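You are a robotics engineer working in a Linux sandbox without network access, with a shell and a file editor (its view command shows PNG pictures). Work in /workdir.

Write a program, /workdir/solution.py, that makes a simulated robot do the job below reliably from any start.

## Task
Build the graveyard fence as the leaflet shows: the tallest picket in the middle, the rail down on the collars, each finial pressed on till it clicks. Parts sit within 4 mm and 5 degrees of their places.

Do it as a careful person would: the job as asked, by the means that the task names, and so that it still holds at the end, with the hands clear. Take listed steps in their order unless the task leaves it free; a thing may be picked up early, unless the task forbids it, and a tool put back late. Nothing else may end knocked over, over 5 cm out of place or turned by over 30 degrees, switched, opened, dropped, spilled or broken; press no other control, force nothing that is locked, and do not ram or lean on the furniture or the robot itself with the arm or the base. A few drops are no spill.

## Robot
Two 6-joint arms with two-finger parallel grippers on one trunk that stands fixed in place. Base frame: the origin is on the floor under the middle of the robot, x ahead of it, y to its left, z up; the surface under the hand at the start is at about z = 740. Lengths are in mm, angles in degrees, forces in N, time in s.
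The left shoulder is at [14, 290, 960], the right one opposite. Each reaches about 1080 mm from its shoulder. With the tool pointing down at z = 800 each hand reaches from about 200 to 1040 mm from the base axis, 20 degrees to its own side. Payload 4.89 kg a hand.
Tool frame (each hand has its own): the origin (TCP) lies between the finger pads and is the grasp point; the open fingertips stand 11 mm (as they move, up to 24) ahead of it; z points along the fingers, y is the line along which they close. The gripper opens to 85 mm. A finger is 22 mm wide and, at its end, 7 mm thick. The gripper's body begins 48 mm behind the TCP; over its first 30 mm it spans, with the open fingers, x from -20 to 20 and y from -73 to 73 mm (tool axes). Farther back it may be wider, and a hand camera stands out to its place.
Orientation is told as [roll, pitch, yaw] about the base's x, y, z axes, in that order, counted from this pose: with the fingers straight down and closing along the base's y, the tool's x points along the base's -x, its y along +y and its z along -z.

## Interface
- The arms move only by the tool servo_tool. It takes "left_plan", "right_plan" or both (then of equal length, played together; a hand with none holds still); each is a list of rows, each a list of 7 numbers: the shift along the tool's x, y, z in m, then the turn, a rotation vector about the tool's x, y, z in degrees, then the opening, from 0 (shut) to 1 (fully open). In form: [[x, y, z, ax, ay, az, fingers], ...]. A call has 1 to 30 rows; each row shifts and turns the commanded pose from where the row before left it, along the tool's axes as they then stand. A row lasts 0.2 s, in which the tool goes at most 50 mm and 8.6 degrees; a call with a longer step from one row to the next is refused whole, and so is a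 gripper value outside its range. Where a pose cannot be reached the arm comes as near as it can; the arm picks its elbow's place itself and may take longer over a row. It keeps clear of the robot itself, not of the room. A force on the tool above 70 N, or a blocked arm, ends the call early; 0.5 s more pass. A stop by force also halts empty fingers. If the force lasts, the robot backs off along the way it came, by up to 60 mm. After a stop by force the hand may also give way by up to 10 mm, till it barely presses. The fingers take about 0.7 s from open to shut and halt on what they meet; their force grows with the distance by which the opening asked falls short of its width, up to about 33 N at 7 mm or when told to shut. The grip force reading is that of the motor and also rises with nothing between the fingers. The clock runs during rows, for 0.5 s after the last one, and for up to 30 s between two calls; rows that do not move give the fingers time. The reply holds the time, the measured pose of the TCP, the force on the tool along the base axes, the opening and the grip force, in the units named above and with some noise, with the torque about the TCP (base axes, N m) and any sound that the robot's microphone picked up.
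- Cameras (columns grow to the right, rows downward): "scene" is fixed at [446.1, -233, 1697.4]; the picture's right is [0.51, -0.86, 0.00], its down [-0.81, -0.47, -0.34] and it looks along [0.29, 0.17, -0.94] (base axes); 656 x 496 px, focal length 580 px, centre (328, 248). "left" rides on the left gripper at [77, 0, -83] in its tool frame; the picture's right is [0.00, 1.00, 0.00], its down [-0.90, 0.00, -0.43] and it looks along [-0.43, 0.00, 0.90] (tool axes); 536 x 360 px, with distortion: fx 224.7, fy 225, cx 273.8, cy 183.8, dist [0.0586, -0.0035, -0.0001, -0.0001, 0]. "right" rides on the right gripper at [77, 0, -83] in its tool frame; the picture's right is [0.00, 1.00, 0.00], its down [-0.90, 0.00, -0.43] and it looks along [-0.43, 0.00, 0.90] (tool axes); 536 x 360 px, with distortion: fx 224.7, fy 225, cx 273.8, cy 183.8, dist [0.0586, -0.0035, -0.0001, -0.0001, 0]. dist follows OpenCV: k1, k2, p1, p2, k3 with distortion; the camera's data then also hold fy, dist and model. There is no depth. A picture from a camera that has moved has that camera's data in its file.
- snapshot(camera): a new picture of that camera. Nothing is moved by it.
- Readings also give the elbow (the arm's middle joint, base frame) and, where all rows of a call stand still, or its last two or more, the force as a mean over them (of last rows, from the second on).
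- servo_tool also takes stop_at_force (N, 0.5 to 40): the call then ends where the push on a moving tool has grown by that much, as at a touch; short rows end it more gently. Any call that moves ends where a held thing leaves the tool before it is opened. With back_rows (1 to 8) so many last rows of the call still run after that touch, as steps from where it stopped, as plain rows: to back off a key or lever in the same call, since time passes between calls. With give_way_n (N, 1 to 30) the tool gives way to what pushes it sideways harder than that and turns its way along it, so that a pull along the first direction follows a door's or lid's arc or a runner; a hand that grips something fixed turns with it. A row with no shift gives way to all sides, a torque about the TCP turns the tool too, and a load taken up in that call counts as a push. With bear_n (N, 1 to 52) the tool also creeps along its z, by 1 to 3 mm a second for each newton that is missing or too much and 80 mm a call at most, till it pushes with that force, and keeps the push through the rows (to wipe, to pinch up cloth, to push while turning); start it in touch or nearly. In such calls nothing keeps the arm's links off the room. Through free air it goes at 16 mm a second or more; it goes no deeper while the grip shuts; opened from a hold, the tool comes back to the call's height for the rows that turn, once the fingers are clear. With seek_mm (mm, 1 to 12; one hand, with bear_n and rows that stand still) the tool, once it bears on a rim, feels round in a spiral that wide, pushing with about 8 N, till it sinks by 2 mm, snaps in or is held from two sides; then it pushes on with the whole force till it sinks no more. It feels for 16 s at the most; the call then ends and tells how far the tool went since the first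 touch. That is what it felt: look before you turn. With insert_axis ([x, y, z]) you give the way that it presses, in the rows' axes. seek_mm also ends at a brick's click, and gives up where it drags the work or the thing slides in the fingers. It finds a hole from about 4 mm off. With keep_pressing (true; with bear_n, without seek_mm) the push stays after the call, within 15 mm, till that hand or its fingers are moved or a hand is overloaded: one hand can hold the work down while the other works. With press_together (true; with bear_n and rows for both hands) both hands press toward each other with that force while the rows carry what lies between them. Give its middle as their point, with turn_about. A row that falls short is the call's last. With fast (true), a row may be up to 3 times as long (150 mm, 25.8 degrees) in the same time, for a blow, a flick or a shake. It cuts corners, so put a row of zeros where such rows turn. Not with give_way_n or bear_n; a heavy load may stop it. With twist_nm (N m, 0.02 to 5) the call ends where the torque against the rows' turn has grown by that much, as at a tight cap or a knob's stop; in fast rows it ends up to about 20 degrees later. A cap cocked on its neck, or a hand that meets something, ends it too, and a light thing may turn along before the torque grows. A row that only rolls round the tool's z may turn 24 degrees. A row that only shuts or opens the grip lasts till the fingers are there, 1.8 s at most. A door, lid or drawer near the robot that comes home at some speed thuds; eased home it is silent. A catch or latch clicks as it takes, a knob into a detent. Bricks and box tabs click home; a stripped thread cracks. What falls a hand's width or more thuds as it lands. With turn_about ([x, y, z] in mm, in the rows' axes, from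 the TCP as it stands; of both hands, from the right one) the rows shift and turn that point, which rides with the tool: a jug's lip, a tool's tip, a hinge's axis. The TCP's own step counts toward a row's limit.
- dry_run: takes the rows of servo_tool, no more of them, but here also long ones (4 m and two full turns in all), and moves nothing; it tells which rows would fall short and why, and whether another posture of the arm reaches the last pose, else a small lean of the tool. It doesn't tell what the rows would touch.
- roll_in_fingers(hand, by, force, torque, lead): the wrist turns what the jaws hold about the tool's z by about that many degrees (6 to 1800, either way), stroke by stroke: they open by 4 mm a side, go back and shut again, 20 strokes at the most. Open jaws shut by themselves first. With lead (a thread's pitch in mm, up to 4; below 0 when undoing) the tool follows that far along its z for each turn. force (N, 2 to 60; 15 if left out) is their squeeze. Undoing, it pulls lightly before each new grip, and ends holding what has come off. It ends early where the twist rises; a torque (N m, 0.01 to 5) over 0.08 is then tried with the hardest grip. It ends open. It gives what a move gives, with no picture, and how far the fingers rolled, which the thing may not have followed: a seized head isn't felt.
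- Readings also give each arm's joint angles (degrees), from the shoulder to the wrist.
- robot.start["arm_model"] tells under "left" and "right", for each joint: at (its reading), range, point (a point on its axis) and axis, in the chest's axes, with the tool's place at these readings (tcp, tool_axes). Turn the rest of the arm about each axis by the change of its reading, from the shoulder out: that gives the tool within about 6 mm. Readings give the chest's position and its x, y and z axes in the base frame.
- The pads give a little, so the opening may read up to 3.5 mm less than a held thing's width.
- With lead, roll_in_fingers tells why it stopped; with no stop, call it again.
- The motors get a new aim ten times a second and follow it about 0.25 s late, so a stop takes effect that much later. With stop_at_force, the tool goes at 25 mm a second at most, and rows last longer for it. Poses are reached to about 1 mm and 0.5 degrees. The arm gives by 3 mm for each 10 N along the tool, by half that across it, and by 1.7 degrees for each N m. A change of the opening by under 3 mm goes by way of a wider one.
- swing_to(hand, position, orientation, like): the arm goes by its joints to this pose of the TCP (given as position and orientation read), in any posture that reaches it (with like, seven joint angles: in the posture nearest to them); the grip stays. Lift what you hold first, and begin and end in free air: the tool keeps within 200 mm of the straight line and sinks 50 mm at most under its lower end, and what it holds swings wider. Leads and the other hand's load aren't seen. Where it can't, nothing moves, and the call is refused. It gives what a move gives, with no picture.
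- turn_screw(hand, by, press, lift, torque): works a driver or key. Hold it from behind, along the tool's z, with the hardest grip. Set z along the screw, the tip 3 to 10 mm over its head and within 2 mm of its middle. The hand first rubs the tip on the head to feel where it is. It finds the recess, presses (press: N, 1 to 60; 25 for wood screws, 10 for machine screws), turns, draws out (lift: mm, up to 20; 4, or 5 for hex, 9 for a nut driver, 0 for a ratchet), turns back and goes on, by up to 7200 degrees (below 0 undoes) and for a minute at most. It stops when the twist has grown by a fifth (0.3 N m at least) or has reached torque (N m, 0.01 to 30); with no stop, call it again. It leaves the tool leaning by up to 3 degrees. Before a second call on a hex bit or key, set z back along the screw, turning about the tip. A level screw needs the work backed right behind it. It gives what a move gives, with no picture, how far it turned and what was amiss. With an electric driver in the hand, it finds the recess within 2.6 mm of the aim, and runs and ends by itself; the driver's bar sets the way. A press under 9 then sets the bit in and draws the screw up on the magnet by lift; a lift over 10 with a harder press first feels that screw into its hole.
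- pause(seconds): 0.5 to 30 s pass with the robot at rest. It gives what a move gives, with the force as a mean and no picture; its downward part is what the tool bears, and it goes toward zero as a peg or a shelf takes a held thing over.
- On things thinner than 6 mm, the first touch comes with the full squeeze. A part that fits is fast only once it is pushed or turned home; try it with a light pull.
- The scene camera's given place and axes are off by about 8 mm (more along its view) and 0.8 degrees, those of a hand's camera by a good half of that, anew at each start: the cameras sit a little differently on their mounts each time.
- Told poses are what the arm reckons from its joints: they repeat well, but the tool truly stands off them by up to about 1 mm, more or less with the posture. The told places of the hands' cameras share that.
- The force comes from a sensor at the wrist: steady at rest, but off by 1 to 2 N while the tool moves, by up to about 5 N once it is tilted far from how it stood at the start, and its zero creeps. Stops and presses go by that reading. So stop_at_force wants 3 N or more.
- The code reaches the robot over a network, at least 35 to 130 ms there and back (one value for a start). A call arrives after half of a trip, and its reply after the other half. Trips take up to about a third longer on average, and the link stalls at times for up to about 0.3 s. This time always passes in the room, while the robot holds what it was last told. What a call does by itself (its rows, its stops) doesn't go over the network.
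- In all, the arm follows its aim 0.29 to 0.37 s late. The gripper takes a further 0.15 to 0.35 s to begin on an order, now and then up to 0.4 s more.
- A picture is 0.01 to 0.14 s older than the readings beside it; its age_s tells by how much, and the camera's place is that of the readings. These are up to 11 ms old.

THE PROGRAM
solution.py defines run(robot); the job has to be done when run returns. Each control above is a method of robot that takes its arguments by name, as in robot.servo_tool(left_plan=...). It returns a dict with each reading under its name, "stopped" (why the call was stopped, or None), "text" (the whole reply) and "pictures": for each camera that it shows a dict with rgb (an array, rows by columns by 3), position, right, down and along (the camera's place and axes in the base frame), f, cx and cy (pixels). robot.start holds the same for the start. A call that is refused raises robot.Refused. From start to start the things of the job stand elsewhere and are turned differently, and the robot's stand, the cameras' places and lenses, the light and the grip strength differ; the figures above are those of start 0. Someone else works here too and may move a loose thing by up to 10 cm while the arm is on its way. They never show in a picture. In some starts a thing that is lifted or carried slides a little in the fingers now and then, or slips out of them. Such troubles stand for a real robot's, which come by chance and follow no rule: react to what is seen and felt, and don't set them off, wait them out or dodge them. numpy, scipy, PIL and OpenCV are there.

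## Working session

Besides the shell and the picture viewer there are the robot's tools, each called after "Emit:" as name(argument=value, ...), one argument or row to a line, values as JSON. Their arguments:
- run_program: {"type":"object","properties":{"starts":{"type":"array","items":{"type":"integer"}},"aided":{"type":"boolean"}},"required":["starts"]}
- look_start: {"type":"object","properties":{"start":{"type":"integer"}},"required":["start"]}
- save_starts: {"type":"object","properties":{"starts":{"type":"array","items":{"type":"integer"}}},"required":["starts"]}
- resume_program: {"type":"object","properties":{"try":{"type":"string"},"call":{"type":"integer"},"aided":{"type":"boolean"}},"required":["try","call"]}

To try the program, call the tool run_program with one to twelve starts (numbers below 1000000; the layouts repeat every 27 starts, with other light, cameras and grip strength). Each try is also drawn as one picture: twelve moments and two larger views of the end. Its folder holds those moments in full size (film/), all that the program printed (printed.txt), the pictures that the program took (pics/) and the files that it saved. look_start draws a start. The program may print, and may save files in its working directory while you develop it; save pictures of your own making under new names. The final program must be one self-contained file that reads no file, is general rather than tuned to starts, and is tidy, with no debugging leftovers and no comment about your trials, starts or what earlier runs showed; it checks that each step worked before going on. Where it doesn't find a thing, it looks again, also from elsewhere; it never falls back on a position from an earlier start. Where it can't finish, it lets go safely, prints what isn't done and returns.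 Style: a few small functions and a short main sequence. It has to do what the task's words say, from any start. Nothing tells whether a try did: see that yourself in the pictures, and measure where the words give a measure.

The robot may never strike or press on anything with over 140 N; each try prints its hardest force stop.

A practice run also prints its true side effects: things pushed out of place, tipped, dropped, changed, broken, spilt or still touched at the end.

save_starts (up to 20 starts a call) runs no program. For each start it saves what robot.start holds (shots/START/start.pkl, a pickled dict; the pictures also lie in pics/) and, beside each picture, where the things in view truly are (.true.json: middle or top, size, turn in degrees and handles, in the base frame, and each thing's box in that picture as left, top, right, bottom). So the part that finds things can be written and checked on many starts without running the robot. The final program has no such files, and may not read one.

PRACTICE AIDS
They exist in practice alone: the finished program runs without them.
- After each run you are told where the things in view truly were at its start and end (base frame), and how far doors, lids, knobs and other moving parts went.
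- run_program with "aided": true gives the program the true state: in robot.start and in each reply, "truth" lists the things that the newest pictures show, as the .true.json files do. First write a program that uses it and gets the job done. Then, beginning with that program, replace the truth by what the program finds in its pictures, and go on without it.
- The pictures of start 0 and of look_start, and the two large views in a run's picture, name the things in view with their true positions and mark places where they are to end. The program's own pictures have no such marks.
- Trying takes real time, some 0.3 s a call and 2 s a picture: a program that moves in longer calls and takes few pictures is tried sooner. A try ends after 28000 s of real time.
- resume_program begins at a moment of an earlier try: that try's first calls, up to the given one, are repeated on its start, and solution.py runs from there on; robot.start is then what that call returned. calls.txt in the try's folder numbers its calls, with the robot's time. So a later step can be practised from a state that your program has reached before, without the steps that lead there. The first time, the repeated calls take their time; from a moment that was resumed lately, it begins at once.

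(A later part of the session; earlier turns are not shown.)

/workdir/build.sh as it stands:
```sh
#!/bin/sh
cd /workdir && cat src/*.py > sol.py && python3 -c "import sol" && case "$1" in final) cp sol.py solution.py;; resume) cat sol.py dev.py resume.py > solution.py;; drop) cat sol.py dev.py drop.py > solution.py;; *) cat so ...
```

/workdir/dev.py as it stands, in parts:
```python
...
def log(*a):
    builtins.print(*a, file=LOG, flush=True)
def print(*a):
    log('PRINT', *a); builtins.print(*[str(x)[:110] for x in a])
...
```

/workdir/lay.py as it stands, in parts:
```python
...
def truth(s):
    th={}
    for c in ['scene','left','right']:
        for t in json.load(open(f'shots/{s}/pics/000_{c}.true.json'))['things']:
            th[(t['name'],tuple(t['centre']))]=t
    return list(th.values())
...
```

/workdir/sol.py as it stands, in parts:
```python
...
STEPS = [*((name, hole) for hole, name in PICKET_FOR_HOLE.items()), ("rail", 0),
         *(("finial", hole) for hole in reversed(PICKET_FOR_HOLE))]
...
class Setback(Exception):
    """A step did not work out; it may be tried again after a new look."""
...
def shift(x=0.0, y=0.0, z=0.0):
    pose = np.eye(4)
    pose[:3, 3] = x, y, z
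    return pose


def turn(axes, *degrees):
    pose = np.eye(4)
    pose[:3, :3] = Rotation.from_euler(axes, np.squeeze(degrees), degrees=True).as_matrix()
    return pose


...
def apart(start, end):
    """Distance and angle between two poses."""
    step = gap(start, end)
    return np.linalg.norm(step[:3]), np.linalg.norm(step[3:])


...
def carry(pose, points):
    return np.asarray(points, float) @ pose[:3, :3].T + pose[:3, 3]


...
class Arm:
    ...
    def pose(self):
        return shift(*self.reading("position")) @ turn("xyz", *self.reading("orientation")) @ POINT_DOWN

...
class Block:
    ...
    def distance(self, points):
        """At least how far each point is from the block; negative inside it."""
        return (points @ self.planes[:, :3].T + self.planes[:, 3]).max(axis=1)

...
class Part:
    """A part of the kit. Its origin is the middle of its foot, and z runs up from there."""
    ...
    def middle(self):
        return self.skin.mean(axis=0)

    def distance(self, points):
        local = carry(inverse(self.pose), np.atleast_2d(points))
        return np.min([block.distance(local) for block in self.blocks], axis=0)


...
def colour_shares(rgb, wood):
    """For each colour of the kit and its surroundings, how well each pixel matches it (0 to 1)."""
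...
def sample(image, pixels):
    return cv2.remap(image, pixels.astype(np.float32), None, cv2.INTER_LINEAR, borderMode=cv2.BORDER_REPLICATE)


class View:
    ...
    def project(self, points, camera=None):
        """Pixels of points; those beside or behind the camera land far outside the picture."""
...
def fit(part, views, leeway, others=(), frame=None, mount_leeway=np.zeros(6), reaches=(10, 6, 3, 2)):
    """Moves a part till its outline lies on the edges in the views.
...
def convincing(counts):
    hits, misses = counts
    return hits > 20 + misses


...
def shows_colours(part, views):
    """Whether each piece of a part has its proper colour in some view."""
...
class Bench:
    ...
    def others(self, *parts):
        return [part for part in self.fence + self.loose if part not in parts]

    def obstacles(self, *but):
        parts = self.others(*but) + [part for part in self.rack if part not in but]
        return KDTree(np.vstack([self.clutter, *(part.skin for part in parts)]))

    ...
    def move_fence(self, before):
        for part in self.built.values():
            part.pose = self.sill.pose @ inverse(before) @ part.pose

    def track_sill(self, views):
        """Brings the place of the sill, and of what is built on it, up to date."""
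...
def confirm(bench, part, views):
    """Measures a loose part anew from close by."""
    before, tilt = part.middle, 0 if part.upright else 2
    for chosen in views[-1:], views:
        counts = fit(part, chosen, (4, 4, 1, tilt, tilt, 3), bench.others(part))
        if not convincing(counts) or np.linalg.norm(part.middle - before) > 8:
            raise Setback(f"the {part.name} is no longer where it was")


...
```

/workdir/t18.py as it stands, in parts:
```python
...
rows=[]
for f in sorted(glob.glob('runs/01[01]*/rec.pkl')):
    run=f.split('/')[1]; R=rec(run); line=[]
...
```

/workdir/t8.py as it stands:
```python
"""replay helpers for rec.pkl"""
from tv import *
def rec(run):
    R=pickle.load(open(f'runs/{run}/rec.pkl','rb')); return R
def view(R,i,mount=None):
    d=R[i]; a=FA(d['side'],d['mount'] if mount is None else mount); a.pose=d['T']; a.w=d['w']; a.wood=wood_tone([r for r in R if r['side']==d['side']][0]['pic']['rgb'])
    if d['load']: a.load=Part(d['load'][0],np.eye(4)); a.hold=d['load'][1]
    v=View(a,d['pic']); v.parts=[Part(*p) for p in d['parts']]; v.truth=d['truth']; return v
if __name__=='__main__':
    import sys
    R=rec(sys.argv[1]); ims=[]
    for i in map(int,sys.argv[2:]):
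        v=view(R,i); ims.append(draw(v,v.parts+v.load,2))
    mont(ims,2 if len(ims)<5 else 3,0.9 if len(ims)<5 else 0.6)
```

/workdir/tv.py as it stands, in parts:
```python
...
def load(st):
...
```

```bash
cd /workdir && for r in 021_start249 021_start243; do echo == $r; n=$(grep -n "no longer" runs/$r/log.txt | head -1 | cut -d: -f1); grep -n "" runs/$r/log.txt | sed -n "$((n-12)),$((n+1))p" | grep -v miss | cut -c1-220; grep -E "^found" runs/$r/log.txt; done
```

```text
== 021_start249
532:   send 251 r 6 {'stop_at_force': 12} t486 [ 766.6 -335.1  958.1] F [0.5 0.2 8.6] w 25.3 snap 
534:   send 253 r 6  t490 [ 735.2 -327.3 1026.9] F [0.1 0.8 0.6] w 37.5  
536:  look 76 call 254
537:  fit finial [76] 107 5 moved [-0.7  0.2 -0.4 -0.7 -0.1 -0. ] err [ 1.2  0.2 -1.1] tilt 0.5/0
538:TAKE finial right cost 3.7 at [ 438.3 -563.1  764. ] lean 25 grasp (array([-7.6,  0. , 35.3]), 25) real 845 cpu 62
539:   send 255 r 30  t497 [ 440.3 -524.5  880.3] F [0.  0.8 0.9] w 37.5  
540:   send 256 r 2  t498 [ 440.5 -524.4  849.6] F [-0.1  0.1  0.8] w 37.5  
542:  look 77 call 257
543:  fit finial [77] 28 76 moved [-1.9  1.2 -3.1  2.4 -1.7 -0.9] err [-0.1  1.7 -0.7] tilt 46.8/0
544:PRINT Setback: the finial is no longer where it was
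545:   send 258 r 22  t503 [ 419.5 -540.6 1100.2] F [-0.2  0.2  0.2] w 37.5  
found 1 of 1 s[ 766 -271  769]
found 11 of 11 m[553 -36 764] t[567 114 764] m[554  14 764] s[542 -85 764] s[544  64 764] r[ 624 -291  764] f[ 665 -280  772] f[ 449 -190  772] f[ 486 -308  772] f[ 509 -399  772] f[ 438 -563  765]lying
found 4 of 4 f[ 449 -190  772] f[ 487 -308  772] f[ 530 -377  772] f[ 438 -563  764]lying
found 1 of 1 f[ 438 -566  763]
== 021_start243
551:SET_DOWN [ 619.2 -102.   763.8] real 927 cpu 79
552:   send 259 r 24  t562 [ 646.3 -105.2  796.4] F [0.1 0.4 0.9] w 57.1  
554:   send 260 r 13 {'stop_at_force': 4} t564 [ 646.6 -105.3  772. ] F [0.4 0.1 1.8] w 57.1  TOUCH
555:   send 262 r 6  t567 [ 643.  -126.9  848.8] F [0.1 0.5 0.6] w 68.0  
557:TAKE finial right cost 4.8 at [ 642.1 -102.3  761.9] lean 62 grasp (array([-15.9,   0. ,  27.5]), 25) real 949 cpu 79
558:   send 264 r 20  t574 [ 692.4 -102.   843.4] F [ 1.4 -0.2 -0.4] w 36.8  
560:  look 78 call 265
561:  fit finial [78] 102 18 moved [-0.2 10.2  1.5  5.6  0.8  0.4] err [-0.5  0.2  0.1] tilt 96.6/96
562:PRINT Setback: the finial is no longer where it was
563:   send 266 r 21  t579 [ 420.3 -539.4 1101.2] F [-0.1 -0.3 -0.2] w 36.8  
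found 1 of 1 s[ 926 -136  770]
found 11 of 11 m[707  14 765] s[698 -37 765] m[705  63 765] t[712 164 764] s[692 113 765] f[669 -84 772] f[ 666 -140  772] f[ 667 -186  772] r[ 793 -237  763] f[ 734 -263  772] f[ 716 -189  772]
found 1 of 1 f[651  31 761]lying
found 1 of 1 f[644 -95 761]lying
```

```bash
cd /workdir && cat t17.py; python3 t17.py 017 | cut -c1-250; python3 t17.py 021 | cut -c1-250; sed -i "s#runs/01\[01\]\*#runs/0[12][17]*#" t18.py; python3 t18.py | grep -E "^(017|021)" | sed 's/^\([^ ]*\).*|/\1/'
```

```text
"""things that changed place without being held"""
import pickle,glob,sys,numpy as np
np.set_printoptions(precision=0,suppress=True)
for f in sorted(glob.glob(f'runs/{sys.argv[1]}*/rec.pkl')):
    R=pickle.load(open(f,'rb')); seen={}; out=[]; first=R[:7]
    for i,r in enumerate(R):
        for t in r['truth']:
            c=np.array(t['centre']); L=seen.setdefault(t['name'],[])
            if c[2]<800 and all(np.linalg.norm(c-d)>6 for d in L):
                L.append(c)
                if i>=7 or (len(L)>{'finial':5,'medium picket':2,'short picket':2}.get(t['name'],1)): out.append((i,t['name'],c))
    print(f.split('/')[1],out[:6])
017_start20 [(0, 'folded blue jeans', array([667., 389., 753.])), (2, 'folded orange t-shirt', array([ 670., -523.,  750.]))]
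017_start22 [(2, 'folded orange t-shirt', array([ 619., -473.,  750.])), (6, 'folded blue jeans', array([617., 439., 753.]))]
017_start23 [(0, 'folded blue jeans', array([667., 339., 753.])), (2, 'folded orange t-shirt', array([ 670., -573.,  750.]))]
017_start24 [(0, 'folded blue jeans', array([717., 339., 753.])), (4, 'folded orange t-shirt', array([ 719., -573.,  750.])), (44, 'costume tub', array([1061., -600.,  782.]))]
017_start25 [(0, 'folded blue jeans', array([617., 289., 753.])), (5, 'folded orange t-shirt', array([ 619., -623.,  750.])), (42, 'costume tub', array([ 961., -650.,  782.]))]
017_start26 [(0, 'folded blue jeans', array([667., 339., 753.])), (2, 'folded orange t-shirt', array([ 670., -573.,  750.]))]
017_start36 [(0, 'folded blue jeans', array([617., 389., 753.])), (2, 'folded orange t-shirt', array([ 619., -523.,  750.])), (73, 'finial', array([ 472., -218.,  761.]))]
017_start40 [(0, 'folded blue jeans', array([667., 439., 753.])), (2, 'folded orange t-shirt', array([ 669., -473.,  750.]))]
017_start48 [(2, 'folded orange t-shirt', array([ 619., -473.,  750.])), (6, 'folded blue jeans', array([617., 439., 753.]))]
017_start55 [(0, 'folded blue jeans', array([667., 389., 753.])), (2, 'folded orange t-shirt', array([ 670., -523.,  750.])), (18, 'finial', array([517., -66., 777.]))]
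017_start59 [(0, 'folded blue jeans', array([667., 439., 753.])), (2, 'folded orange t-shirt', array([ 669., -473.,  750.]))]
017_start73 [(0, 'folded blue jeans', array([617., 389., 753.])), (2, 'folded orange t-shirt', array([ 619., -523.,  750.]))]
021_start202 [(0, 'folded blue jeans', array([667., 439., 753.])), (2, 'folded orange t-shirt', array([ 669., -473.,  750.]))]
021_start213 [(0, 'folded blue jeans', array([717., 339., 753.])), (4, 'folded orange t-shirt', array([ 720., -573.,  750.])), (47, 'costume tub', array([1061., -600.,  782.]))]
021_start228 [(0, 'folded blue jeans', array([667., 339., 753.])), (2, 'folded orange t-shirt', array([ 670., -573.,  750.]))]
021_start240 [(0, 'folded blue jeans', array([717., 339., 753.])), (4, 'folded orange t-shirt', array([ 719., -573.,  750.])), (52, 'costume tub', array([1061., -600.,  782.]))]
021_start243 [(0, 'folded blue jeans', array([767., 339., 753.])), (4, 'folded orange t-shirt', array([ 769., -573.,  750.])), (41, 'costume tub', array([1111., -600.,  782.])), (68, 'finial', array([652.,  26., 761.])), (78, 'finial', array([649., -
021_start249 [(0, 'folded blue jeans', array([617., 289., 753.])), (5, 'folded orange t-shirt', array([ 620., -623.,  750.])), (54, 'finial', array([ 529., -377.,  777.])), (65, 'costume tub', array([ 961., -650.,  782.]))]
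021_start251 [(0, 'folded blue jeans', array([617., 389., 753.])), (2, 'folded orange t-shirt', array([ 619., -523.,  750.]))]
021_start252 [(0, 'folded blue jeans', array([617., 389., 753.])), (2, 'folded orange t-shirt', array([ 619., -523.,  750.]))]
021_start253 [(0, 'folded blue jeans', array([717., 289., 753.])), (5, 'folded orange t-shirt', array([ 720., -623.,  750.]))]
021_start59 [(0, 'folded blue jeans', array([667., 439., 753.])), (2, 'folded orange t-shirt', array([ 669., -473.,  750.])), (18, 'finial', array([ 558., -122.,  761.])), (50, 'finial', array([658., 228., 762.]))]
017_start20 -1:(1.1 -0.6) -2:(1.2 -0.3) 0:(1.0 -0.0) 1:(-0.1 -0.4) 2:(-0.2 -0.7)
017_start22 -1:(0.4 0.2) -2:(-0.2 0.3) 0:(0.0 0.0) 1:(0.6 -0.2) 2:(0.2 -0.3)
017_start23 -1:(-0.8 0.0) -2:(-0.7 0.0) 0:(0.0 0.0) 1:(0.8 -0.0) 2:(0.7 -0.0)
017_start24 -1:(-0.4 -0.2) -2:(0.2 -0.3) 0:(1.0 -0.0) 1:(-0.6 -0.8) 2:(-1.2 -0.7)
017_start25 -1:(-0.9 0.4) -2:(-0.8 -0.3) 0:(0.0 0.0) 1:(-0.1 -0.4) 2:(-0.2 0.3)
017_start26 -1:(-0.1 0.4) -2:(-0.2 0.7) 0:(0.0 -0.0) 1:(0.1 0.6) 2:(0.2 0.3)
017_start36 -1:(0.0 0.0) -2:(1.0 0.0) 0:(-2.0 -0.0) 1:(-1.0 -0.0) 2:(-2.0 -0.0)
017_start40 -1:(0.0 -1.0) -2:(1.0 0.0) 0:(0.0 0.0) 1:(0.0 -1.0) 2:(0.0 -1.0)
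017_start48 -1:(-0.3 0.2) -2:(-0.6 -0.6) 0:(1.0 0.0) 1:(0.3 -0.2) 2:(0.6 0.6)
017_start55 -1:(0.2 0.0) -2:(0.3 0.0) 0:(0.0 0.0) 1:(-0.2 -0.0) 2:(-0.3 -0.0)
017_start59 -3:(-225.6 24.7) -3:(-24.6 -6.3) -3:(-342.6 2.7) -4:(13.8 -20.4) -5:(-288.7 -11.5)
017_start73 -1:(-0.2 -0.7) -2:(-0.5 0.5) 0:(2.0 0.0) 1:(0.2 -0.3) 2:(0.5 0.5)
021_start202 -1:(0.0 0.0) -2:(1.0 0.0) 0:(1.0 0.0) 1:(0.0 0.0) 2:(-1.0 -0.0)
021_start213 -1:(-0.4 -0.2) -2:(0.2 0.7) 0:(-1.0 -0.0) 1:(0.4 0.2) 2:(-0.2 0.3)
021_start228 -1:(0.5 0.1) -2:(0.9 0.2) 0:(0.0 0.0) 1:(-0.5 0.9) 2:(-0.9 0.8)
021_start240 -1:(-0.4 -0.2) -2:(-0.8 -0.3) 0:(-0.0 -0.0) 1:(-0.6 -0.8) 2:(-0.2 0.3)
021_start243 -1:(0.3 0.0) -2:(-0.4 -0.9) 0:(-2.0 -1.0) 1:(0.7 -1.0) 2:(0.4 -0.1)
021_start249 -1:(0.6 0.2) -2:(0.2 0.3) 0:(0.0 -0.0) 1:(0.4 -0.2) 2:(-0.2 -0.3)
021_start251 -1:(-0.8 0.0) -2:(0.3 0.0) 0:(0.0 0.0) 1:(-0.2 -0.0) 2:(-0.3 -0.0)
021_start252 -1:(0.0 -1.0) -2:(0.0 0.0) 0:(-1.0 -0.0) 1:(-1.0 -0.0) 2:(-2.0 -0.0)
021_start253 -1:(0.5 0.1) -2:(0.9 0.2) 0:(1.0 -0.0) 1:(-0.5 0.9) 2:(-0.9 0.8)
021_start59 -1:(0.5 -0.1) -2:(0.9 -0.2) 0:(0.0 0.0) 1:(-0.5 0.1) 2:(-0.9 0.2)
```

```bash
cd /workdir && cat > t28.py <<'E'
"""survey truth against the layout's truth at the start"""
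import pickle,glob,numpy as np,lay,os,re
n=0
for f in sorted(glob.glob('runs/0*/rec.pkl')):
    run=f.split('/')[1]
    if run[:3] not in ('010','011','012','017','021'): continue
    s=int(re.search(r'start(\d+)',run)[1]); R=pickle.load(open(f,'rb')); n+=1
    T=[t for k in map(int,os.listdir('shots')) if k%27==s%27 for t in lay.truth(k)]; out=set()
    for r in R[:15]:
        for t in r['truth']:
            d=[np.linalg.norm(np.subtract(t['centre'],u['centre'])) for u in T if u['name']==t['name']]
            if d and min(d)>4 and not any(w in t['name'] for w in('shirt','jeans','tub')): out.add((t['name'],tuple(t['centre'])))
    if out: print(run,out)
print(n)
E
python3 t28.py; cat drop.py
```

```text
46


# ================= practice only: let go of parts on the way, to test the recovery
ATTEMPTS = 9
_send2 = Arm.send
def send(self, rows, **o):
    if 'rng' not in LAST: LAST['rng'] = np.random.default_rng(int(self.robot.start['pictures']['left']['rgb'].sum())); LAST['drops'] = 0
    rng = LAST['rng']
    if self.load is None or self.opening: LAST['fuse'] = None
    elif LAST.get('fuse') is None:
        doomed = LAST['drops'] < 4 and LAST.get('last') != len(LAST['bench'].built) and rng.random() < {'picket': .3, 'rail': .5, 'finial': .35}[self.load.kind]
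        LAST['fuse'] = int(rng.integers(4, 44)) if doomed else 10 ** 6
    if LAST.get('fuse') is not None and len(rows) > 1:
        k = LAST['fuse']; LAST['fuse'] -= len(rows)
        if k < len(rows):
            LAST['drops'] += 1; LAST['last'] = len(LAST['bench'].built); LAST['fuse'] = None
            wide = (self.held_width + 8) / 85
            if o: plan = [[*map(float, r), 0.] for r in rows[:min(k, len(rows) - 4)]] + [[0.] * 6 + [wide]]
            else: plan = [[*map(float, r), wide * (i >= k)] for i, r in enumerate(rows[:k + 3])]
            self.reply = self.robot.servo_tool(**{self.side + '_plan': plan}); LAST['n'] += 1
            log('DROP', self.load.name, 'at', (self.pose @ self.hold)[:3, 3], 'descent' if o else '', self.reply.get('heard'))
            self.aim = self.pose; self.opening = wide * 85
            raise Setback('test drop ' + self.load.name)
    return _send2(self, rows, **o)
Arm.send = send
```

```bash
cd /workdir && cat > t29.py <<'E'
"""false accepts when a thing is not where it is believed to be"""
from t8 import *
import sys,re,glob
rng=np.random.default_rng(0)
class B(Bench):
    def __init__(s,parts):
        s.sill=parts[0]; s.built={}; s.loose=parts[1:]
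def jolt(p,along=False):
    a=rng.uniform(0,6.283); d=rng.uniform(12,100); m=p.middle
    v=p.pose[:3,0]*d*np.sign(np.cos(a)) if along else np.array([np.cos(a),np.sin(a),0])*d
    p.pose=shift(*(v+m))@turn('z',0 if along else rng.normal()*3)@shift(*-m)@p.pose; return v
st={}
for run in sys.argv[1:]:
    R=rec(run); L=open(f'runs/{run}/log.txt').read()
    for kind,i in [(m[0],int(m[1])) for m in re.findall(r'^(TAKE|INSTALL).*?\n(?:.*\n)*?  look (\d+)',L,re.M)]:
        v=view(R,i); v.arm.wood=R[i]['wood']; v.shares=colour_shares(v.rgb,v.arm.wood)
        for k in range(4):
            P=[Part(*p) for p in R[i]['parts']]; b=B(P)
            if kind=='TAKE':
                tip=carry(v.tool,(0,0,98)); p=min(b.loose,key=lambda p:p.distance(tip)[0]); d=jolt(p); key='take '+p.kind
                try: confirm(b,p,[v]); ok=True
                except Setback: ok=False
            else:
                n=sum(p.middle[2]>800 for p in P); b.built={j:p for j,p in enumerate(P) if p.middle[2]>800}; b.loose=[p for p in P[1:] if p.middle[2]<=800]
                true=b.sill.pose; d=jolt(b.sill,k==0); b.move_fence(true); key='sill %s %s'%(v.load[0].kind,'along' if k==0 else 'any')
                ok=b.track_sill([v]) and apart(true,b.sill.pose)[0]>3
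            st.setdefault(key,[]).append(ok)
            if ok and 'along' not in key: print(run,i,key,d.round())
for k,v in st.items(): print(k,sum(v),len(v))
E
timeout 550 python3 t29.py 021_start202 021_start253 021_start252 021_start213 021_start228 017_start20 017_start48
```

```text
021_start202 21 take picket [-40. -53.   0.]
021_start202 21 take picket [98. -2.  0.]
021_start202 36 take picket [-32.   4.   0.]
021_start202 38 sill picket any [  3. -57.   0.]
021_start202 53 sill finial any [ 0. 24.  0.]
021_start253 26 take picket [43. -1.  0.]
021_start253 28 sill picket any [ 16. -12.   0.]
021_start253 33 sill picket any [-12.  -5.   0.]
021_start252 18 sill picket any [  5. -66.   0.]
021_start252 18 sill picket any [-11. -53.   0.]
021_start252 23 sill picket any [ 8. 69.  0.]
021_start252 28 sill picket any [-10. -16.   0.]
021_start213 16 take picket [22.  2.  0.]
021_start213 21 take picket [ 42. -52.   0.]
021_start213 58 sill finial any [ 9. 60.  0.]
021_start213 68 sill finial any [ -9. -61.   0.]
021_start228 21 take picket [-27. -44.   0.]
021_start228 21 take picket [-16.  55.   0.]
017_start20 16 take picket [70. -2.  0.]
017_start20 21 take picket [-36.  52.   0.]
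017_start20 23 sill picket any [ 2. 20.  0.]
017_start20 23 sill picket any [ 3. 19.  0.]
017_start20 31 take picket [-16.  -6.   0.]
017_start20 31 take picket [-23.  -3.   0.]
017_start20 63 sill finial any [  4. -18.   0.]
017_start48 16 take picket [  6. -38.   0.]
take picket 13 140
sill picket along 12 35
sill picket any 9 105
take rail 0 28
sill rail along 0 7
sill rail any 0 21
take finial 0 140
sill finial along 11 35
sill finial any 4 105
```

```bash
cd /workdir && cat > t30.py <<'E'
"""colour shares of the target at the first close look"""
from t8 import *
import sys,re,glob
def share(part,block,view):
    inside=carry(part.pose,(block.corners+block.corners.mean(axis=0))/2)
    return sample(view.shares[block.colour],view.project(inside)[None]).mean()
st={}
for f in sorted(glob.glob('runs/021*/rec.pkl')+glob.glob('runs/017*/rec.pkl')+glob.glob('runs/012*/rec.pkl')):
    run=f.split('/')[1]; R=rec(run); L=open(f'runs/{run}/log.txt').read()
    for i in map(int,re.findall(r'^TAKE.*?\n(?:.*\n)*?  look (\d+)',L,re.M)):
        if i+1>=len(R): continue
        v=view(R,i); v.shares=colour_shares(v.rgb,R[i]['wood']); tip=carry(v.tool,(0,0,98))
        p=min(v.parts[1:],key=lambda p:p.distance(tip)[0]); t=0 if p.upright else 2
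        fit(p,[v],(4,4,1,t,t,3),[q for q in v.parts if q is not p])
        st.setdefault(p.kind,[]).append((round(float(min(share(p,b,v) for b in p.blocks)),2),run[2:],i))
for k,v in st.items(): print(k,len(v),sorted(v)[:6])
E
timeout 550 python3 t30.py
```

```text
finial 156 [(0.0, '1_start249', 77), (0.29, '2_start41', 133), (0.92, '2_start31', 89), (0.93, '2_start43', 76), (0.94, '1_start213', 66), (0.94, '2_start38', 121)]
picket 155 [(0.07, '2_start46', 68), (0.56, '2_start41', 60), (0.6, '2_start41', 50), (0.61, '2_start41', 62), (0.63, '2_start41', 48), (0.64, '2_start41', 64)]
rail 36 [(0.86, '1_start249', 42), (0.86, '7_start24', 41), (0.9, '2_start33', 52), (0.9, '7_start73', 41), (0.91, '2_start35', 41), (0.92, '1_start213', 41)]
```

```bash
cd /workdir && python3 - <<'E'
s=open('src/h_act.py').read()
old=s[s.index("        counts = fit(part, chosen, (4, 4, 1"):s.index("            raise Setback(f\"the {part.name} is no longer where")]
new='''        counts = fit(part, chosen, (4, 4, 1, tilt, tilt, 3), bench.others(part))
        if not (convincing(counts) and shows_colours(part, views)) or np.linalg.norm(part.middle - before) > 8:
'''
open('src/h_act.py','w').write(s.replace(old,new))
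E
cat > move.py <<'E'


# ================= practice only: falsify what is believed, as if someone had moved a thing
ATTEMPTS = 9
_build = build
def build(bench, step):
    if 'rng' not in LAST: LAST['rng'] = np.random.default_rng(int(bench.arms[0].robot.start['pictures']['left']['rgb'].sum())); LAST['done'] = set()
    rng = LAST['rng']; n = STEPS.index(step)
    def jolt(p):
        a = rng.uniform(0, 6.283); v = np.array([np.cos(a), np.sin(a), 0]) * rng.uniform(25, 100); m = p.middle
        return shift(*(v + m)) @ turn('z', rng.normal() * 4) @ shift(*-m) @ p.pose, v
    if n not in LAST['done']:
        LAST['done'].add(n)
        if n == 0:
            for _ in range(50):
                pose, v = jolt(bench.sill)
                if v[0] < 15 and bench.obstacles(bench.sill).query(Part('sill', pose).skin)[0].min() > 15:
                    bench.sill.pose = pose; log('DROP moved sill', v); break
        elif rng.random() < (.5 if n == 5 else .2):
            for p in [p for p in bench.loose if p.name == step[0]]:
                for _ in range(50):
                    pose, v = jolt(p)
                    if bench.obstacles(p, *bench.rack).query(Part(p.name, pose).skin)[0].min() > 12:
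                        p.pose = pose; log('DROP moved', p.name, v); break
    return _build(bench, step)
E
sed -i 's#drop) cat#move) cat sol.py dev.py move.py > solution.py;; drop) cat#' build.sh; ./build.sh move; tail -2 solution.py
```

```text
                        p.pose = pose; log('DROP moved', p.name, v); break
    return _build(bench, step)
```

Emit:
run_program(
  starts=[210,211,247,205,231,245],
  aided=true,
)

```text
start 210: the program ran to its end; ended at 807 s after 346 calls; force stops 0; side effects: none; picture: runs/022_start210/film.png
truly, at the start (base frame, mm): fence sill middle [759.0, 70.0, 760.0], turned 99.0 degrees; short picket middle [531.0, 205.0, 765.0], turned -91.0 degrees; medium picket middle [542.0, 105.0, 765.0], turned -91.0 degrees; tall picket middle [556.0, 255.0, 765.0], turned -91.0 degrees; medium picket middle [543.0, 155.0, 765.0], turned -91.0 degrees; short picket middle [529.0, 55.0, 765.0], turned -91.0 degrees; fence rail middle [615.0, -150.0, 764.0], turned -91.0 degrees; finial middle [480.0, -126.0, 777.0], turned 157.0 degrees; finial middle [517.0, -305.0, 777.0], turned -56.0 degrees; finial middle [453.0, -258.0, 777.0], turned -108.0 degrees; finial middle [663.0, -223.0, 777.0], turned 2.0 degrees; finial middle [569.0, -70.0, 777.0], turned 89.0 degrees; blue jeans middle [620.0, 428.0, 804.0], its own corners (two of the hem, then the upper outer ends) [[576.0, 343.0, 807.0], [552.0, 365.0, 808.0], [715.0, 410.0, 812.0], [713.0, 397.0, 819.0]], the middle of its top edge [721.0, 519.0, 809.0], 25% lying open; folded blue jeans middle [611.0, 429.0, 779.0], turned -89.0 degrees; folded blue jeans middle [617.0, 439.0, 753.0], turned -91.0 degrees; parts board middle [552.0, -10.0,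 752.0], turned -91.0 degrees
truly, at the end (base frame, mm): fence sill middle [759.0, 70.0, 760.0], turned 99.0 degrees; short picket middle [779.0, -61.0, 831.0], turned -86.0 degrees; medium picket middle [769.0, 5.0, 844.0], turned -62.0 degrees; tall picket middle [759.0, 70.0, 856.0], turned -99.0 degrees; medium picket middle [749.0, 135.0, 844.0], turned -86.0 degrees; short picket middle [739.0, 201.0, 831.0], turned -76.0 degrees; fence rail middle [759.0, 69.0, 864.0], turned -82.0 degrees; finial middle [749.0, 135.0, 951.0], turned -174.0 degrees; finial middle [769.0, 5.0, 951.0], turned -7.0 degrees; finial middle [759.0, 70.0, 976.0], turned -67.0 degrees; finial middle [779.0, -61.0, 926.0], turned 17.0 degrees; finial middle [739.0, 201.0, 926.0], turned 118.0 degrees; orange t-shirt middle [601.0, -472.0, 793.0], its own corners (two of the hem, then the upper outer ends) [[722.0, -451.0, 795.0], [718.0, -516.0, 790.0], [631.0, -543.0, 791.0], [636.0, -400.0, 793.0]], the middle of its top edge [727.0, -472.0, 789.0], 27% lying open; parts board middle [552.0, -10.0, 752.0], turned -91.0 degrees; folded orange t-shirt middle [611.0, -478.0, 771.0], turned -89.0 degrees; folded orange t-shirt middle [619.0, -473.0, 750.0], turned -91.0 degrees
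Setback: the sill is no longer where it was
Setback: the rail does not sit in the fingers as it should
Setback: the finial is no longer where it was
The fence is built.

start 211: the program ran to its end; ended at 643 s after 290 calls; force stops 0; side effects: none; picture: runs/022_start211/film.png
truly, at the start (base frame, mm): fence sill middle [766.0, 17.0, 760.0], turned -94.0 degrees; short picket middle [544.0, 216.0, 765.0], turned -92.0 degrees; medium picket middle [553.0, 115.0, 765.0], turned -92.0 degrees; tall picket middle [570.0, 265.0, 765.0], turned -92.0 degrees; medium picket middle [555.0, 165.0, 765.0], turned -92.0 degrees; short picket middle [539.0, 66.0, 765.0], turned -92.0 degrees; fence rail middle [621.0, -141.0, 764.0], turned -92.0 degrees; finial middle [575.0, -191.0, 777.0], turned 69.0 degrees; finial middle [570.0, -126.0, 777.0], turned -15.0 degrees; finial middle [563.0, -252.0, 777.0], turned 38.0 degrees; finial middle [560.0, -75.0, 777.0], turned 133.0 degrees; finial middle [473.0, -194.0, 777.0], turned 10.0 degrees; orange t-shirt middle [602.0, -471.0, 793.0], its own corners (two of the hem, then the upper outer ends) [[722.0, -451.0, 795.0], [718.0, -516.0, 790.0], [631.0, -542.0, 791.0], [636.0, -400.0, 793.0]], the middle of its top edge [727.0, -472.0, 789.0], 27% lying open; blue jeans middle [620.0, 429.0, 804.0], its own corners (two of the hem, then the upper outer ends) [[576.0, 343.0, 807.0], [552.0, 365.0, 808.0], [715.0, 410.0, 812.0], [713.0, 397.0, 819.0]], the middle of its top edge [721.0, 519.0, 809.0], 25% lying open; folded orange t-shirt middle [611.0, -478.0, 771.0], turned -89.0 degrees; folded blue jeans middle [611.0, 429.0, 779.0], turned -89.0 degrees
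truly, at the end (base frame, mm): fence sill middle [766.0, 17.0, 760.0], turned -94.0 degrees; short picket middle [757.0, -114.0, 832.0], turned -100.0 degrees; medium picket middle [770.0, 83.0, 844.0], turned -100.0 degrees; tall picket middle [766.0, 17.0, 856.0], turned -112.0 degrees; medium picket middle [762.0, -48.0, 844.0], turned -100.0 degrees; short picket middle [775.0, 149.0, 832.0], turned -89.0 degrees; fence rail middle [765.0, 17.0, 864.0], turned -94.0 degrees; finial middle [770.0, 83.0, 951.0], turned 72.0 degrees; finial middle [762.0, -48.0, 951.0], turned -13.0 degrees; finial middle [757.0, -114.0, 926.0], turned 53.0 degrees; finial middle [775.0, 149.0, 926.0], turned 159.0 degrees; finial middle [766.0, 17.0, 976.0], turned 37.0 degrees; orange t-shirt middle [602.0, -471.0, 793.0], its own corners (two of the hem, then the upper outer ends) [[722.0, -451.0, 795.0], [718.0, -516.0, 790.0], [631.0, -542.0, 791.0], [636.0, -400.0, 793.0]], the middle of its top edge [727.0, -472.0, 789.0], 27% lying open; parts board middle [561.0, 0.0, 752.0], turned -92.0 degrees; folded orange t-shirt middle [611.0, -478.0, 771.0], turned -89.0 degrees; folded orange t-shirt middle [619.0, -473.0, 750.0], turned -91.0 degrees
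Setback: the sill is no longer where it was
Setback: the finial is no longer where it was
The fence is built.

start 247: the program ran to its end; ended at 692 s after 298 calls; force stops 0; side effects: none; picture: runs/022_start247/film.png
truly, at the start (base frame, mm): fence sill middle [761.0, -83.0, 760.0], turned -89.0 degrees; short picket middle [530.0, 95.0, 765.0], turned -90.0 degrees; medium picket middle [543.0, -5.0, 765.0], turned -90.0 degrees; tall picket middle [555.0, 145.0, 765.0], turned -90.0 degrees; medium picket middle [543.0, 45.0, 765.0], turned -90.0 degrees; short picket middle [531.0, -55.0, 765.0], turned -90.0 degrees; fence rail middle [619.0, -259.0, 764.0], turned -90.0 degrees; finial middle [464.0, -110.0, 777.0], turned 48.0 degrees; finial middle [684.0, -326.0, 768.0], turned 124.0 degrees; finial middle [562.0, -297.0, 777.0], turned -62.0 degrees; finial middle [434.0, -440.0, 768.0], turned -162.0 degrees; finial middle [488.0, -162.0, 777.0], turned 65.0 degrees; blue jeans middle [620.0, 329.0, 804.0], its own corners (two of the hem, then the upper outer ends) [[576.0, 243.0, 807.0], [552.0, 266.0, 808.0], [715.0, 310.0, 812.0], [713.0, 297.0, 819.0]], the middle of its top edge [721.0, 419.0, 809.0], 25% lying open; orange t-shirt middle [602.0, -571.0, 793.0], its own corners (two of the hem, then the upper outer ends) [[722.0, -551.0, 795.0], [718.0, -616.0, 790.0], [631.0, -642.0, 791.0], [636.0, -500.0, 793.0]], the middle of its top edge [727.0, -572.0, 789.0], 27% lying open; folded blue jeans middle [611.0, 329.0, 779.0], turned -89.0 degrees; folded orange t-shirt middle [611.0, -578.0, 771.0], turned -89.0 degrees
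truly, at the end (base frame, mm): fence sill middle [761.0, -83.0, 760.0], turned -89.0 degrees; short picket middle [763.0, -215.0, 831.0], turned -84.0 degrees; medium picket middle [762.0, -149.0, 844.0], turned -58.0 degrees; tall picket middle [761.0, -84.0, 856.0], turned -118.0 degrees; medium picket middle [759.0, -17.0, 844.0], turned -95.0 degrees; short picket middle [758.0, 48.0, 831.0], turned -84.0 degrees; fence rail middle [760.0, -84.0, 864.0], turned -89.0 degrees; finial middle [762.0, -149.0, 951.0], turned -4.0 degrees; finial middle [763.0, -215.0, 926.0], turned 130.0 degrees; finial middle [758.0, 49.0, 926.0], turned -42.0 degrees; finial middle [761.0, -84.0, 976.0], turned -46.0 degrees; finial middle [759.0, -17.0, 951.0], turned 108.0 degrees; parts board middle [554.0, -120.0, 752.0], turned -90.0 degrees; blue jeans middle [620.0, 329.0, 804.0], its own corners (two of the hem, then the upper outer ends) [[576.0, 243.0, 807.0], [552.0, 266.0, 808.0], [715.0, 310.0, 812.0], [713.0, 297.0, 819.0]], the middle of its top edge [721.0, 419.0, 809.0], 25% lying open; leaflet middle [926.0, -169.0, 873.0], turned -89.0 degrees; folded blue jeans middle [611.0, 329.0, 779.0], turned -89.0 degrees
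Setback: the sill is no longer where it was
Setback: the rail is no longer where it was
The fence is built.

start 205: the program ran to its end; ended at 1105 s after 389 calls; force stops 0; side effects: none; picture: runs/022_start205/film.png
truly, at the start (base frame, mm): fence sill middle [749.0, -185.0, 760.0], turned 87.0 degrees; short picket middle [530.0, 45.0, 765.0], turned -90.0 degrees; medium picket middle [543.0, -55.0, 765.0], turned -90.0 degrees; tall picket middle [555.0, 95.0, 765.0], turned -90.0 degrees; medium picket middle [543.0, -5.0, 765.0], turned -90.0 degrees; short picket middle [531.0, -105.0, 765.0], turned -90.0 degrees; fence rail middle [619.0, -309.0, 764.0], turned -90.0 degrees; finial middle [474.0, -190.0, 777.0], turned 28.0 degrees; finial middle [566.0, -189.0, 777.0], turned 60.0 degrees; finial middle [418.0, -365.0, 768.0], turned 9.0 degrees; finial middle [484.0, -283.0, 777.0], turned -19.0 degrees; finial middle [525.0, -432.0, 777.0], turned -63.0 degrees; blue jeans middle [620.0, 279.0, 804.0], its own corners (two of the hem, then the upper outer ends) [[576.0, 193.0, 807.0], [552.0, 215.0, 808.0], [715.0, 260.0, 812.0], [713.0, 247.0, 819.0]], the middle of its top edge [721.0, 369.0, 809.0], 25% lying open; folded blue jeans middle [611.0, 279.0, 779.0], turned -89.0 degrees; folded blue jeans middle [617.0, 289.0, 753.0], turned -91.0 degrees; parts board middle [554.0, -170.0, 752.0], turned -90.0 degrees
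truly, at the end (base frame, mm): fence sill middle [749.0, -185.0, 760.0], turned 87.0 degrees; short picket middle [530.0, 45.0, 765.0], turned -90.0 degrees; medium picket middle [744.0, -317.0, 844.0], turned -88.0 degrees; tall picket middle [746.0, -251.0, 856.0], turned -135.0 degrees; medium picket middle [749.0, -185.0, 844.0], turned -122.0 degrees; short picket middle [528.0, -105.0, 765.0], turned -90.0 degrees; fence rail middle [619.0, -309.0, 764.0], turned -90.0 degrees; finial middle [474.0, -190.0, 777.0], turned 28.0 degrees; finial middle [566.0, -189.0, 777.0], turned 60.0 degrees; finial middle [418.0, -365.0, 768.0], turned 9.0 degrees; finial middle [484.0, -283.0, 777.0], turned -19.0 degrees; finial middle [525.0, -432.0, 777.0], turned -63.0 degrees; orange t-shirt middle [602.0, -621.0, 793.0], its own corners (two of the hem, then the upper outer ends) [[722.0, -601.0, 795.0], [718.0, -666.0, 790.0], [631.0, -692.0, 791.0], [636.0, -550.0, 793.0]], the middle of its top edge [727.0, -622.0, 789.0], 27% lying open; folded orange t-shirt middle [611.0, -628.0, 771.0], turned -89.0 degrees; folded orange t-shirt middle [620.0, -623.0, 750.0], turned -91.0 degrees; blue jeans middle [620.0, 279.0, 804.0], its own corners (two of the hem, then the upper outer ends) [[576.0, 193.0, 807.0], [552.0, 215.0, 808.0], [715.0, 260.0, 812.0], [713.0, 247.0, 819.0]], the middle of its top edge [721.0, 369.0, 809.0], 25% lying open
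Setback: the sill is no longer where it was
Setback: the sill is no longer where it was
Setback: the sill is no longer where it was
Setback: the sill is no longer where it was
Setback: the sill is no longer where it was
Setback: the sill is no longer where it was
Setback: the sill is no longer where it was
Setback: the sill is no longer where it was
Setback: the sill is no longer where it was
Not done: short picket at hole 1, short picket at hole 5, rail at hole 3, finial at hole 5, finial at hole 1, finial at

start 231: the program ran to its end; ended at 1171 s after 410 calls; force stops 0; side effects: none; picture: runs/022_start231/film.png
truly, at the start (base frame, mm): fence sill middle [944.0, -165.0, 760.0], turned -88.0 degrees; short picket middle [702.0, 109.0, 765.0], turned -87.0 degrees; medium picket middle [719.0, 9.0, 765.0], turned -87.0 degrees; tall picket middle [724.0, 160.0, 765.0], turned -87.0 degrees; medium picket middle [717.0, 59.0, 765.0], turned -87.0 degrees; short picket middle [709.0, -41.0, 765.0], turned -87.0 degrees; fence rail middle [808.0, -241.0, 764.0], turned -87.0 degrees; finial middle [567.0, -378.0, 768.0], turned 131.0 degrees; finial middle [726.0, -324.0, 777.0], turned -115.0 degrees; finial middle [667.0, -354.0, 777.0], turned -114.0 degrees; finial middle [624.0, -108.0, 777.0], turned -153.0 degrees; finial middle [753.0, -269.0, 777.0], turned -119.0 degrees; orange t-shirt middle [751.0, -572.0, 793.0], its own corners (two of the hem, then the upper outer ends) [[872.0, -551.0, 795.0], [868.0, -616.0, 790.0], [781.0, -643.0, 791.0], [786.0, -500.0, 793.0]], the middle of its top edge [877.0, -572.0, 789.0], 27% lying open; folded orange t-shirt middle [761.0, -578.0, 771.0], turned -89.0 degrees; parts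 board middle [736.0, -105.0, 752.0], turned -87.0 degrees; folded orange t-shirt middle [769.0, -573.0, 750.0], turned -91.0 degrees
truly, at the end (base frame, mm): fence sill middle [944.0, -165.0, 760.0], turned -88.0 degrees; short picket middle [700.0, 109.0, 765.0], turned -88.0 degrees; medium picket middle [939.0, -33.0, 844.0], turned -119.0 degrees; tall picket middle [942.0, -99.0, 856.0], turned -118.0 degrees; medium picket middle [944.0, -165.0, 844.0], turned -93.0 degrees; short picket middle [947.0, -231.0, 831.0], turned -96.0 degrees; fence rail middle [807.0, -240.0, 764.0], turned -87.0 degrees; finial middle [567.0, -378.0, 768.0], turned 131.0 degrees; finial middle [726.0, -323.0, 777.0], turned -115.0 degrees; finial middle [667.0, -353.0, 777.0], turned -114.0 degrees; finial middle [624.0, -108.0, 777.0], turned -153.0 degrees; finial middle [753.0, -269.0, 777.0], turned -119.0 degrees
Setback: the sill is no longer where it was
Setback: the sill is no longer where it was
Setback: the sill is no longer where it was
Setback: the sill is no longer where it was
Setback: the sill is no longer where it was
Setback: the sill is no longer where it was
Setback: the sill is no longer where it was
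Setback: the sill is no longer where it was
Setback: the sill is no longer where it was
Not done: short picket at hole 5, rail at hole 3, finial at hole 5, finial at hole 1, finial at hole 4, finial at hole 2

start 245: the program ran to its end; ended at 676 s after 298 calls; force stops 0; side effects: none; picture: runs/022_start245/film.png
truly, at the start (base frame, mm): fence sill middle [817.0, 125.0, 760.0], turned -84.0 degrees; short picket middle [582.0, 258.0, 765.0], turned -91.0 degrees; medium picket middle [593.0, 158.0, 765.0], turned -91.0 degrees; tall picket middle [607.0, 308.0, 765.0], turned -91.0 degrees; medium picket middle [594.0, 208.0, 765.0], turned -91.0 degrees; short picket middle [580.0, 108.0, 765.0], turned -91.0 degrees; fence rail middle [667.0, -96.0, 764.0], turned -91.0 degrees; finial middle [495.0, -180.0, 777.0], turned 17.0 degrees; finial middle [571.0, -9.0, 777.0], turned -84.0 degrees; finial middle [786.0, -128.0, 768.0], turned 38.0 degrees; finial middle [492.0, 8.0, 777.0], turned 77.0 degrees; finial middle [581.0, -241.0, 777.0], turned -37.0 degrees; parts board middle [603.0, 43.0, 752.0], turned -91.0 degrees; blue jeans middle [670.0, 478.0, 804.0], its own corners (two of the hem, then the upper outer ends) [[626.0, 393.0, 807.0], [602.0, 415.0, 808.0], [765.0, 460.0, 812.0], [763.0, 447.0, 819.0]], the middle of its top edge [771.0, 569.0, 809.0], 25% lying open; folded blue jeans middle [661.0, 479.0, 779.0], turned -89.0 degrees; orange t-shirt middle [651.0, -422.0, 793.0], its own corners (two of the hem, then the upper outer ends) [[772.0, -401.0, 795.0], [768.0, -466.0, 790.0], [681.0, -493.0, 791.0], [686.0, -350.0, 793.0]], the middle of its top edge [777.0, -422.0, 789.0], 27% lying open
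truly, at the end (base frame, mm): fence sill middle [817.0, 125.0, 760.0], turned -84.0 degrees; short picket middle [830.0, -6.0, 831.0], turned -89.0 degrees; medium picket middle [810.0, 190.0, 844.0], turned -89.0 degrees; tall picket middle [817.0, 125.0, 856.0], turned -102.0 degrees; medium picket middle [823.0, 59.0, 844.0], turned -89.0 degrees; short picket middle [804.0, 256.0, 831.0], turned -77.0 degrees; fence rail middle [816.0, 125.0, 864.0], turned -84.0 degrees; finial middle [817.0, 125.0, 976.0], turned 42.0 degrees; finial middle [810.0, 190.0, 951.0], turned -72.0 degrees; finial middle [823.0, 59.0, 951.0], turned 51.0 degrees; finial middle [804.0, 256.0, 926.0], turned 101.0 degrees; finial middle [830.0, -6.0, 926.0], turned -10.0 degrees; parts board middle [603.0, 43.0, 752.0], turned -91.0 degrees; orange t-shirt middle [651.0, -422.0, 793.0], its own corners (two of the hem, then the upper outer ends) [[772.0, -401.0, 795.0], [768.0, -466.0, 790.0], [681.0, -493.0, 791.0], [686.0, -350.0, 793.0]], the middle of its top edge [777.0, -422.0, 789.0], 27% lying open; folded orange t-shirt middle [661.0, -428.0, 771.0], turned -89.0 degrees; blue jeans middle [670.0, 478.0, 804.0], its own corners (two of the hem, then the upper outer ends) [[626.0, 393.0, 807.0], [602.0, 415.0, 808.0], [765.0, 460.0, 812.0], [763.0, 447.0, 819.0]], the middle of its top edge [771.0, 569.0, 809.0], 25% lying open
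Setback: the sill is no longer where it was
Setback: the finial is no longer where it was
The fence is built.
```

```bash
cd /workdir; for r in 205 231 210; do echo == $r; grep -E "DROP|fit sill|PRINT|^found|SET_DOWN" runs/022_start$r/log.txt | cut -c1-150 | head -14; done; grep -B8 "rail does not sit" runs/022_start210/log.txt | grep -v miss | cut -c1-170
```

```text
== 205
found 1 of 1 s[ 750 -185  771]
  fit sill [7, 8, 9, 10] 1031 16 moved [ 0.1  0.8  0.2  0.1 -0.  -0.5] err [ 0.2 -0.1  0.2] tilt 0.1/0
  fit sill [11, 12, 13, 14] 1045 14 moved [ 0.4 -0.2  0.2 -0.   0.   0.2] err [0.5 0.2 0.4] tilt 0.1/0
found 11 of 11 m[543 -54 765] m[544  -4 765] t[555  96 765] s[ 533 -104  765] s[533  46 765] r[ 620 -308  764] f[ 566 -188  772] f[ 474 -189  772] f[ 
DROP moved sill [ -1.6 -51.4   0. ]
  fit sill [18] 141 123 moved [-2.2  1.3  0.2  0.   0.   0.8] err [ -2.6 -53.3   0.6] tilt 0.1/0
PRINT Setback: the sill is no longer where it was
SET_DOWN [447.2  95.1 763.9] real 222 cpu 32
  fit sill [19, 20, 21, 22, 23, 24, 25] 1062 389 moved [-14.2   0.   -0.1  -0.   -0.1   0.6] err [ -1.9 -65.4   0.3] tilt 0.1/0
found 11 of 11 m[544 -54 765] m[544  -4 765] t[555  96 765] s[ 533 -104  765] s[533  46 766] r[ 620 -309  764] f[ 566 -188  772] f[ 474 -189  772] f[ 
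  fit sill [29] 136 67 moved [-0.6  1.6  0.2  0.   0.  -0.1] err [ -3.5 -65.9   0.5] tilt 0.1/0
  fit sill [29, 30] 250 152 moved [-0.4 -0.9 -0.1 -0.   0.1  0.1] err [ -2.6 -66.3   0.4] tilt 0.0/0
  fit sill [34] 151 77 moved [ 0.2  1.   0.3 -0.   0.   0.1] err [ -3.6 -66.1   0.7] tilt 0.0/0
  fit sill [34, 35] 277 144 moved [ 0.  -0.2  0.  -0.1  0.  -0.1] err [ -3.4 -66.1   0.7] tilt 0.1/0
== 231
found 1 of 1 s[ 945 -166  771]
  fit sill [7, 8, 9, 10] 978 71 moved [ 1.3  1.8 -0.9 -0.1 -0.   0.5] err [ 0.1 -0.2 -0.9] tilt 0.1/0
  fit sill [11, 12, 13, 14] 1005 42 moved [ 0.3 -0.4  0.6 -0.1  0.  -0.1] err [ 0.4  0.1 -0.3] tilt 0.1/0
found 11 of 11 m[720  10 765] m[717  60 765] s[712 -41 764] t[724 160 764] s[704 109 764] r[ 808 -240  764] f[ 624 -108  771] f[ 753 -269  772] f[ 667
DROP moved sill [-8.4 59.8  0. ]
  fit sill [18] 203 18 moved [ 5.2 -5.   0.4 -0.   0.  -1.3] err [-3.4 65.3  0.1] tilt 0.1/0
  fit sill [18, 19] 391 32 moved [ 0.2 -1.3 -0.5 -0.1  0.1 -0.1] err [-2.1 65.6 -0.4] tilt 0.2/0
  fit sill [23] 146 33 moved [ 0.1 -0.1 -0.5 -0.   0.  -0.1] err [-1.9 65.7 -0.9] tilt 0.2/0
  fit sill [23, 24] 265 49 moved [ 0.  -0.4 -0.1 -0.1  0.   0.2] err [-1.6 65.7 -0.9] tilt 0.3/0
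  fit sill [28] 160 76 moved [-0.5  0.5  1.  -0.   0.1 -0.5] err [-2.1 65.3  0. ] tilt 0.3/0
  fit sill [28, 29] 305 131 moved [ 0.8  0.2  0.3 -0.   0.  -0. ] err [-2.3 66.1  0.4] tilt 0.4/0
  fit sill [33] 116 24 moved [-0.3  0.8 -0.2  0.   0.   0.2] err [-3.2 65.7  0.1] tilt 0.4/0
  fit sill [33, 34] 229 34 moved [ 0.  -0.9 -0.4  0.  -0.   0.2] err [-2.2 65.8 -0.2] tilt 0.3/0
  fit sill [38] 68 42 moved [ 0.3 -0.4 -0.2  0.  -0.  -0.1] err [-1.9 66.1 -0.4] tilt 0.3/0
== 210
found 1 of 1 s[760  79 769]
  fit sill [7, 8, 9, 10] 1034 28 moved [-9.2  2.5 -0.1  0.  -0.   0.2] err [ 0.4  0.1 -0.1] tilt 0.1/0
  fit sill [11, 12, 13, 14] 1056 16 moved [ 0.  -0.2 -0.1  0.  -0.  -0.2] err [ 0.6  0.1 -0.2] tilt 0.1/0
found 11 of 11 t[556 255 765] m[543 106 764] m[543 156 764] r[ 616 -150  763] s[532  56 764] s[533 206 764] f[ 664 -223  771] f[570 -70 772] f[ 481 -1
DROP moved sill [ 13.9 -34.5   0. ]
  fit sill [18] 92 128 moved [-0.7  5.6 -0.9 -0.  -0.1 -1. ] err [  9.1 -36.1  -1.1] tilt 0.1/0
PRINT Setback: the sill is no longer where it was
SET_DOWN [448.6 256.2 764.1] real 218 cpu 33
  fit sill [19, 20, 21, 22, 23, 24, 25] 668 877 moved [-4.9  8.7  0.3 -0.   0.  -2.2] err [  6.9 -40.8   0.1] tilt 0.0/0
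found 1 of 1 s[760  70 769]
found 11 of 11 t[556 255 766] r[ 616 -150  764] m[543 105 765] m[544 155 765] s[532  55 765] s[533 205 766] f[ 664 -223  772] f[ 481 -126  772] f[570 
  fit sill [29] 216 30 moved [ 0.3  1.1  0.1 -0.  -0.   0. ] err [-0.2 -0.3  0.1] tilt 0.0/0
  fit sill [29, 30] 404 47 moved [ 0.2 -0.4 -0.  -0.1  0.   0.1] err [ 0.1 -0.1  0.1] tilt 0.1/0
  fit sill [34] 246 23 moved [ 0.4 -0.1  0.1 -0.1 -0.1  0. ] err [0.1 0.2 0.2] tilt 0.2/0
   send 175 r 6  t424 [ 614.9 -162.8  830.6] F [-0.2  0.5 -1. ] w 31.9  
INSTALL ('rail', 0) real 785 cpu 120
   send 176 r 13  t428 [ 725.3  -41.9 1002.8] F [-0.8  0.2 -0.6] w 31.9  
  look 55 call 177
  fit rail [55] 25 9 moved [-1.7 -0.1 -1.  -0.3  0.6 -0. ] err [-14.2  97.5  -2.5] tilt 0.9/1
PRINT Setback: the rail does not sit in the fingers as it should
```

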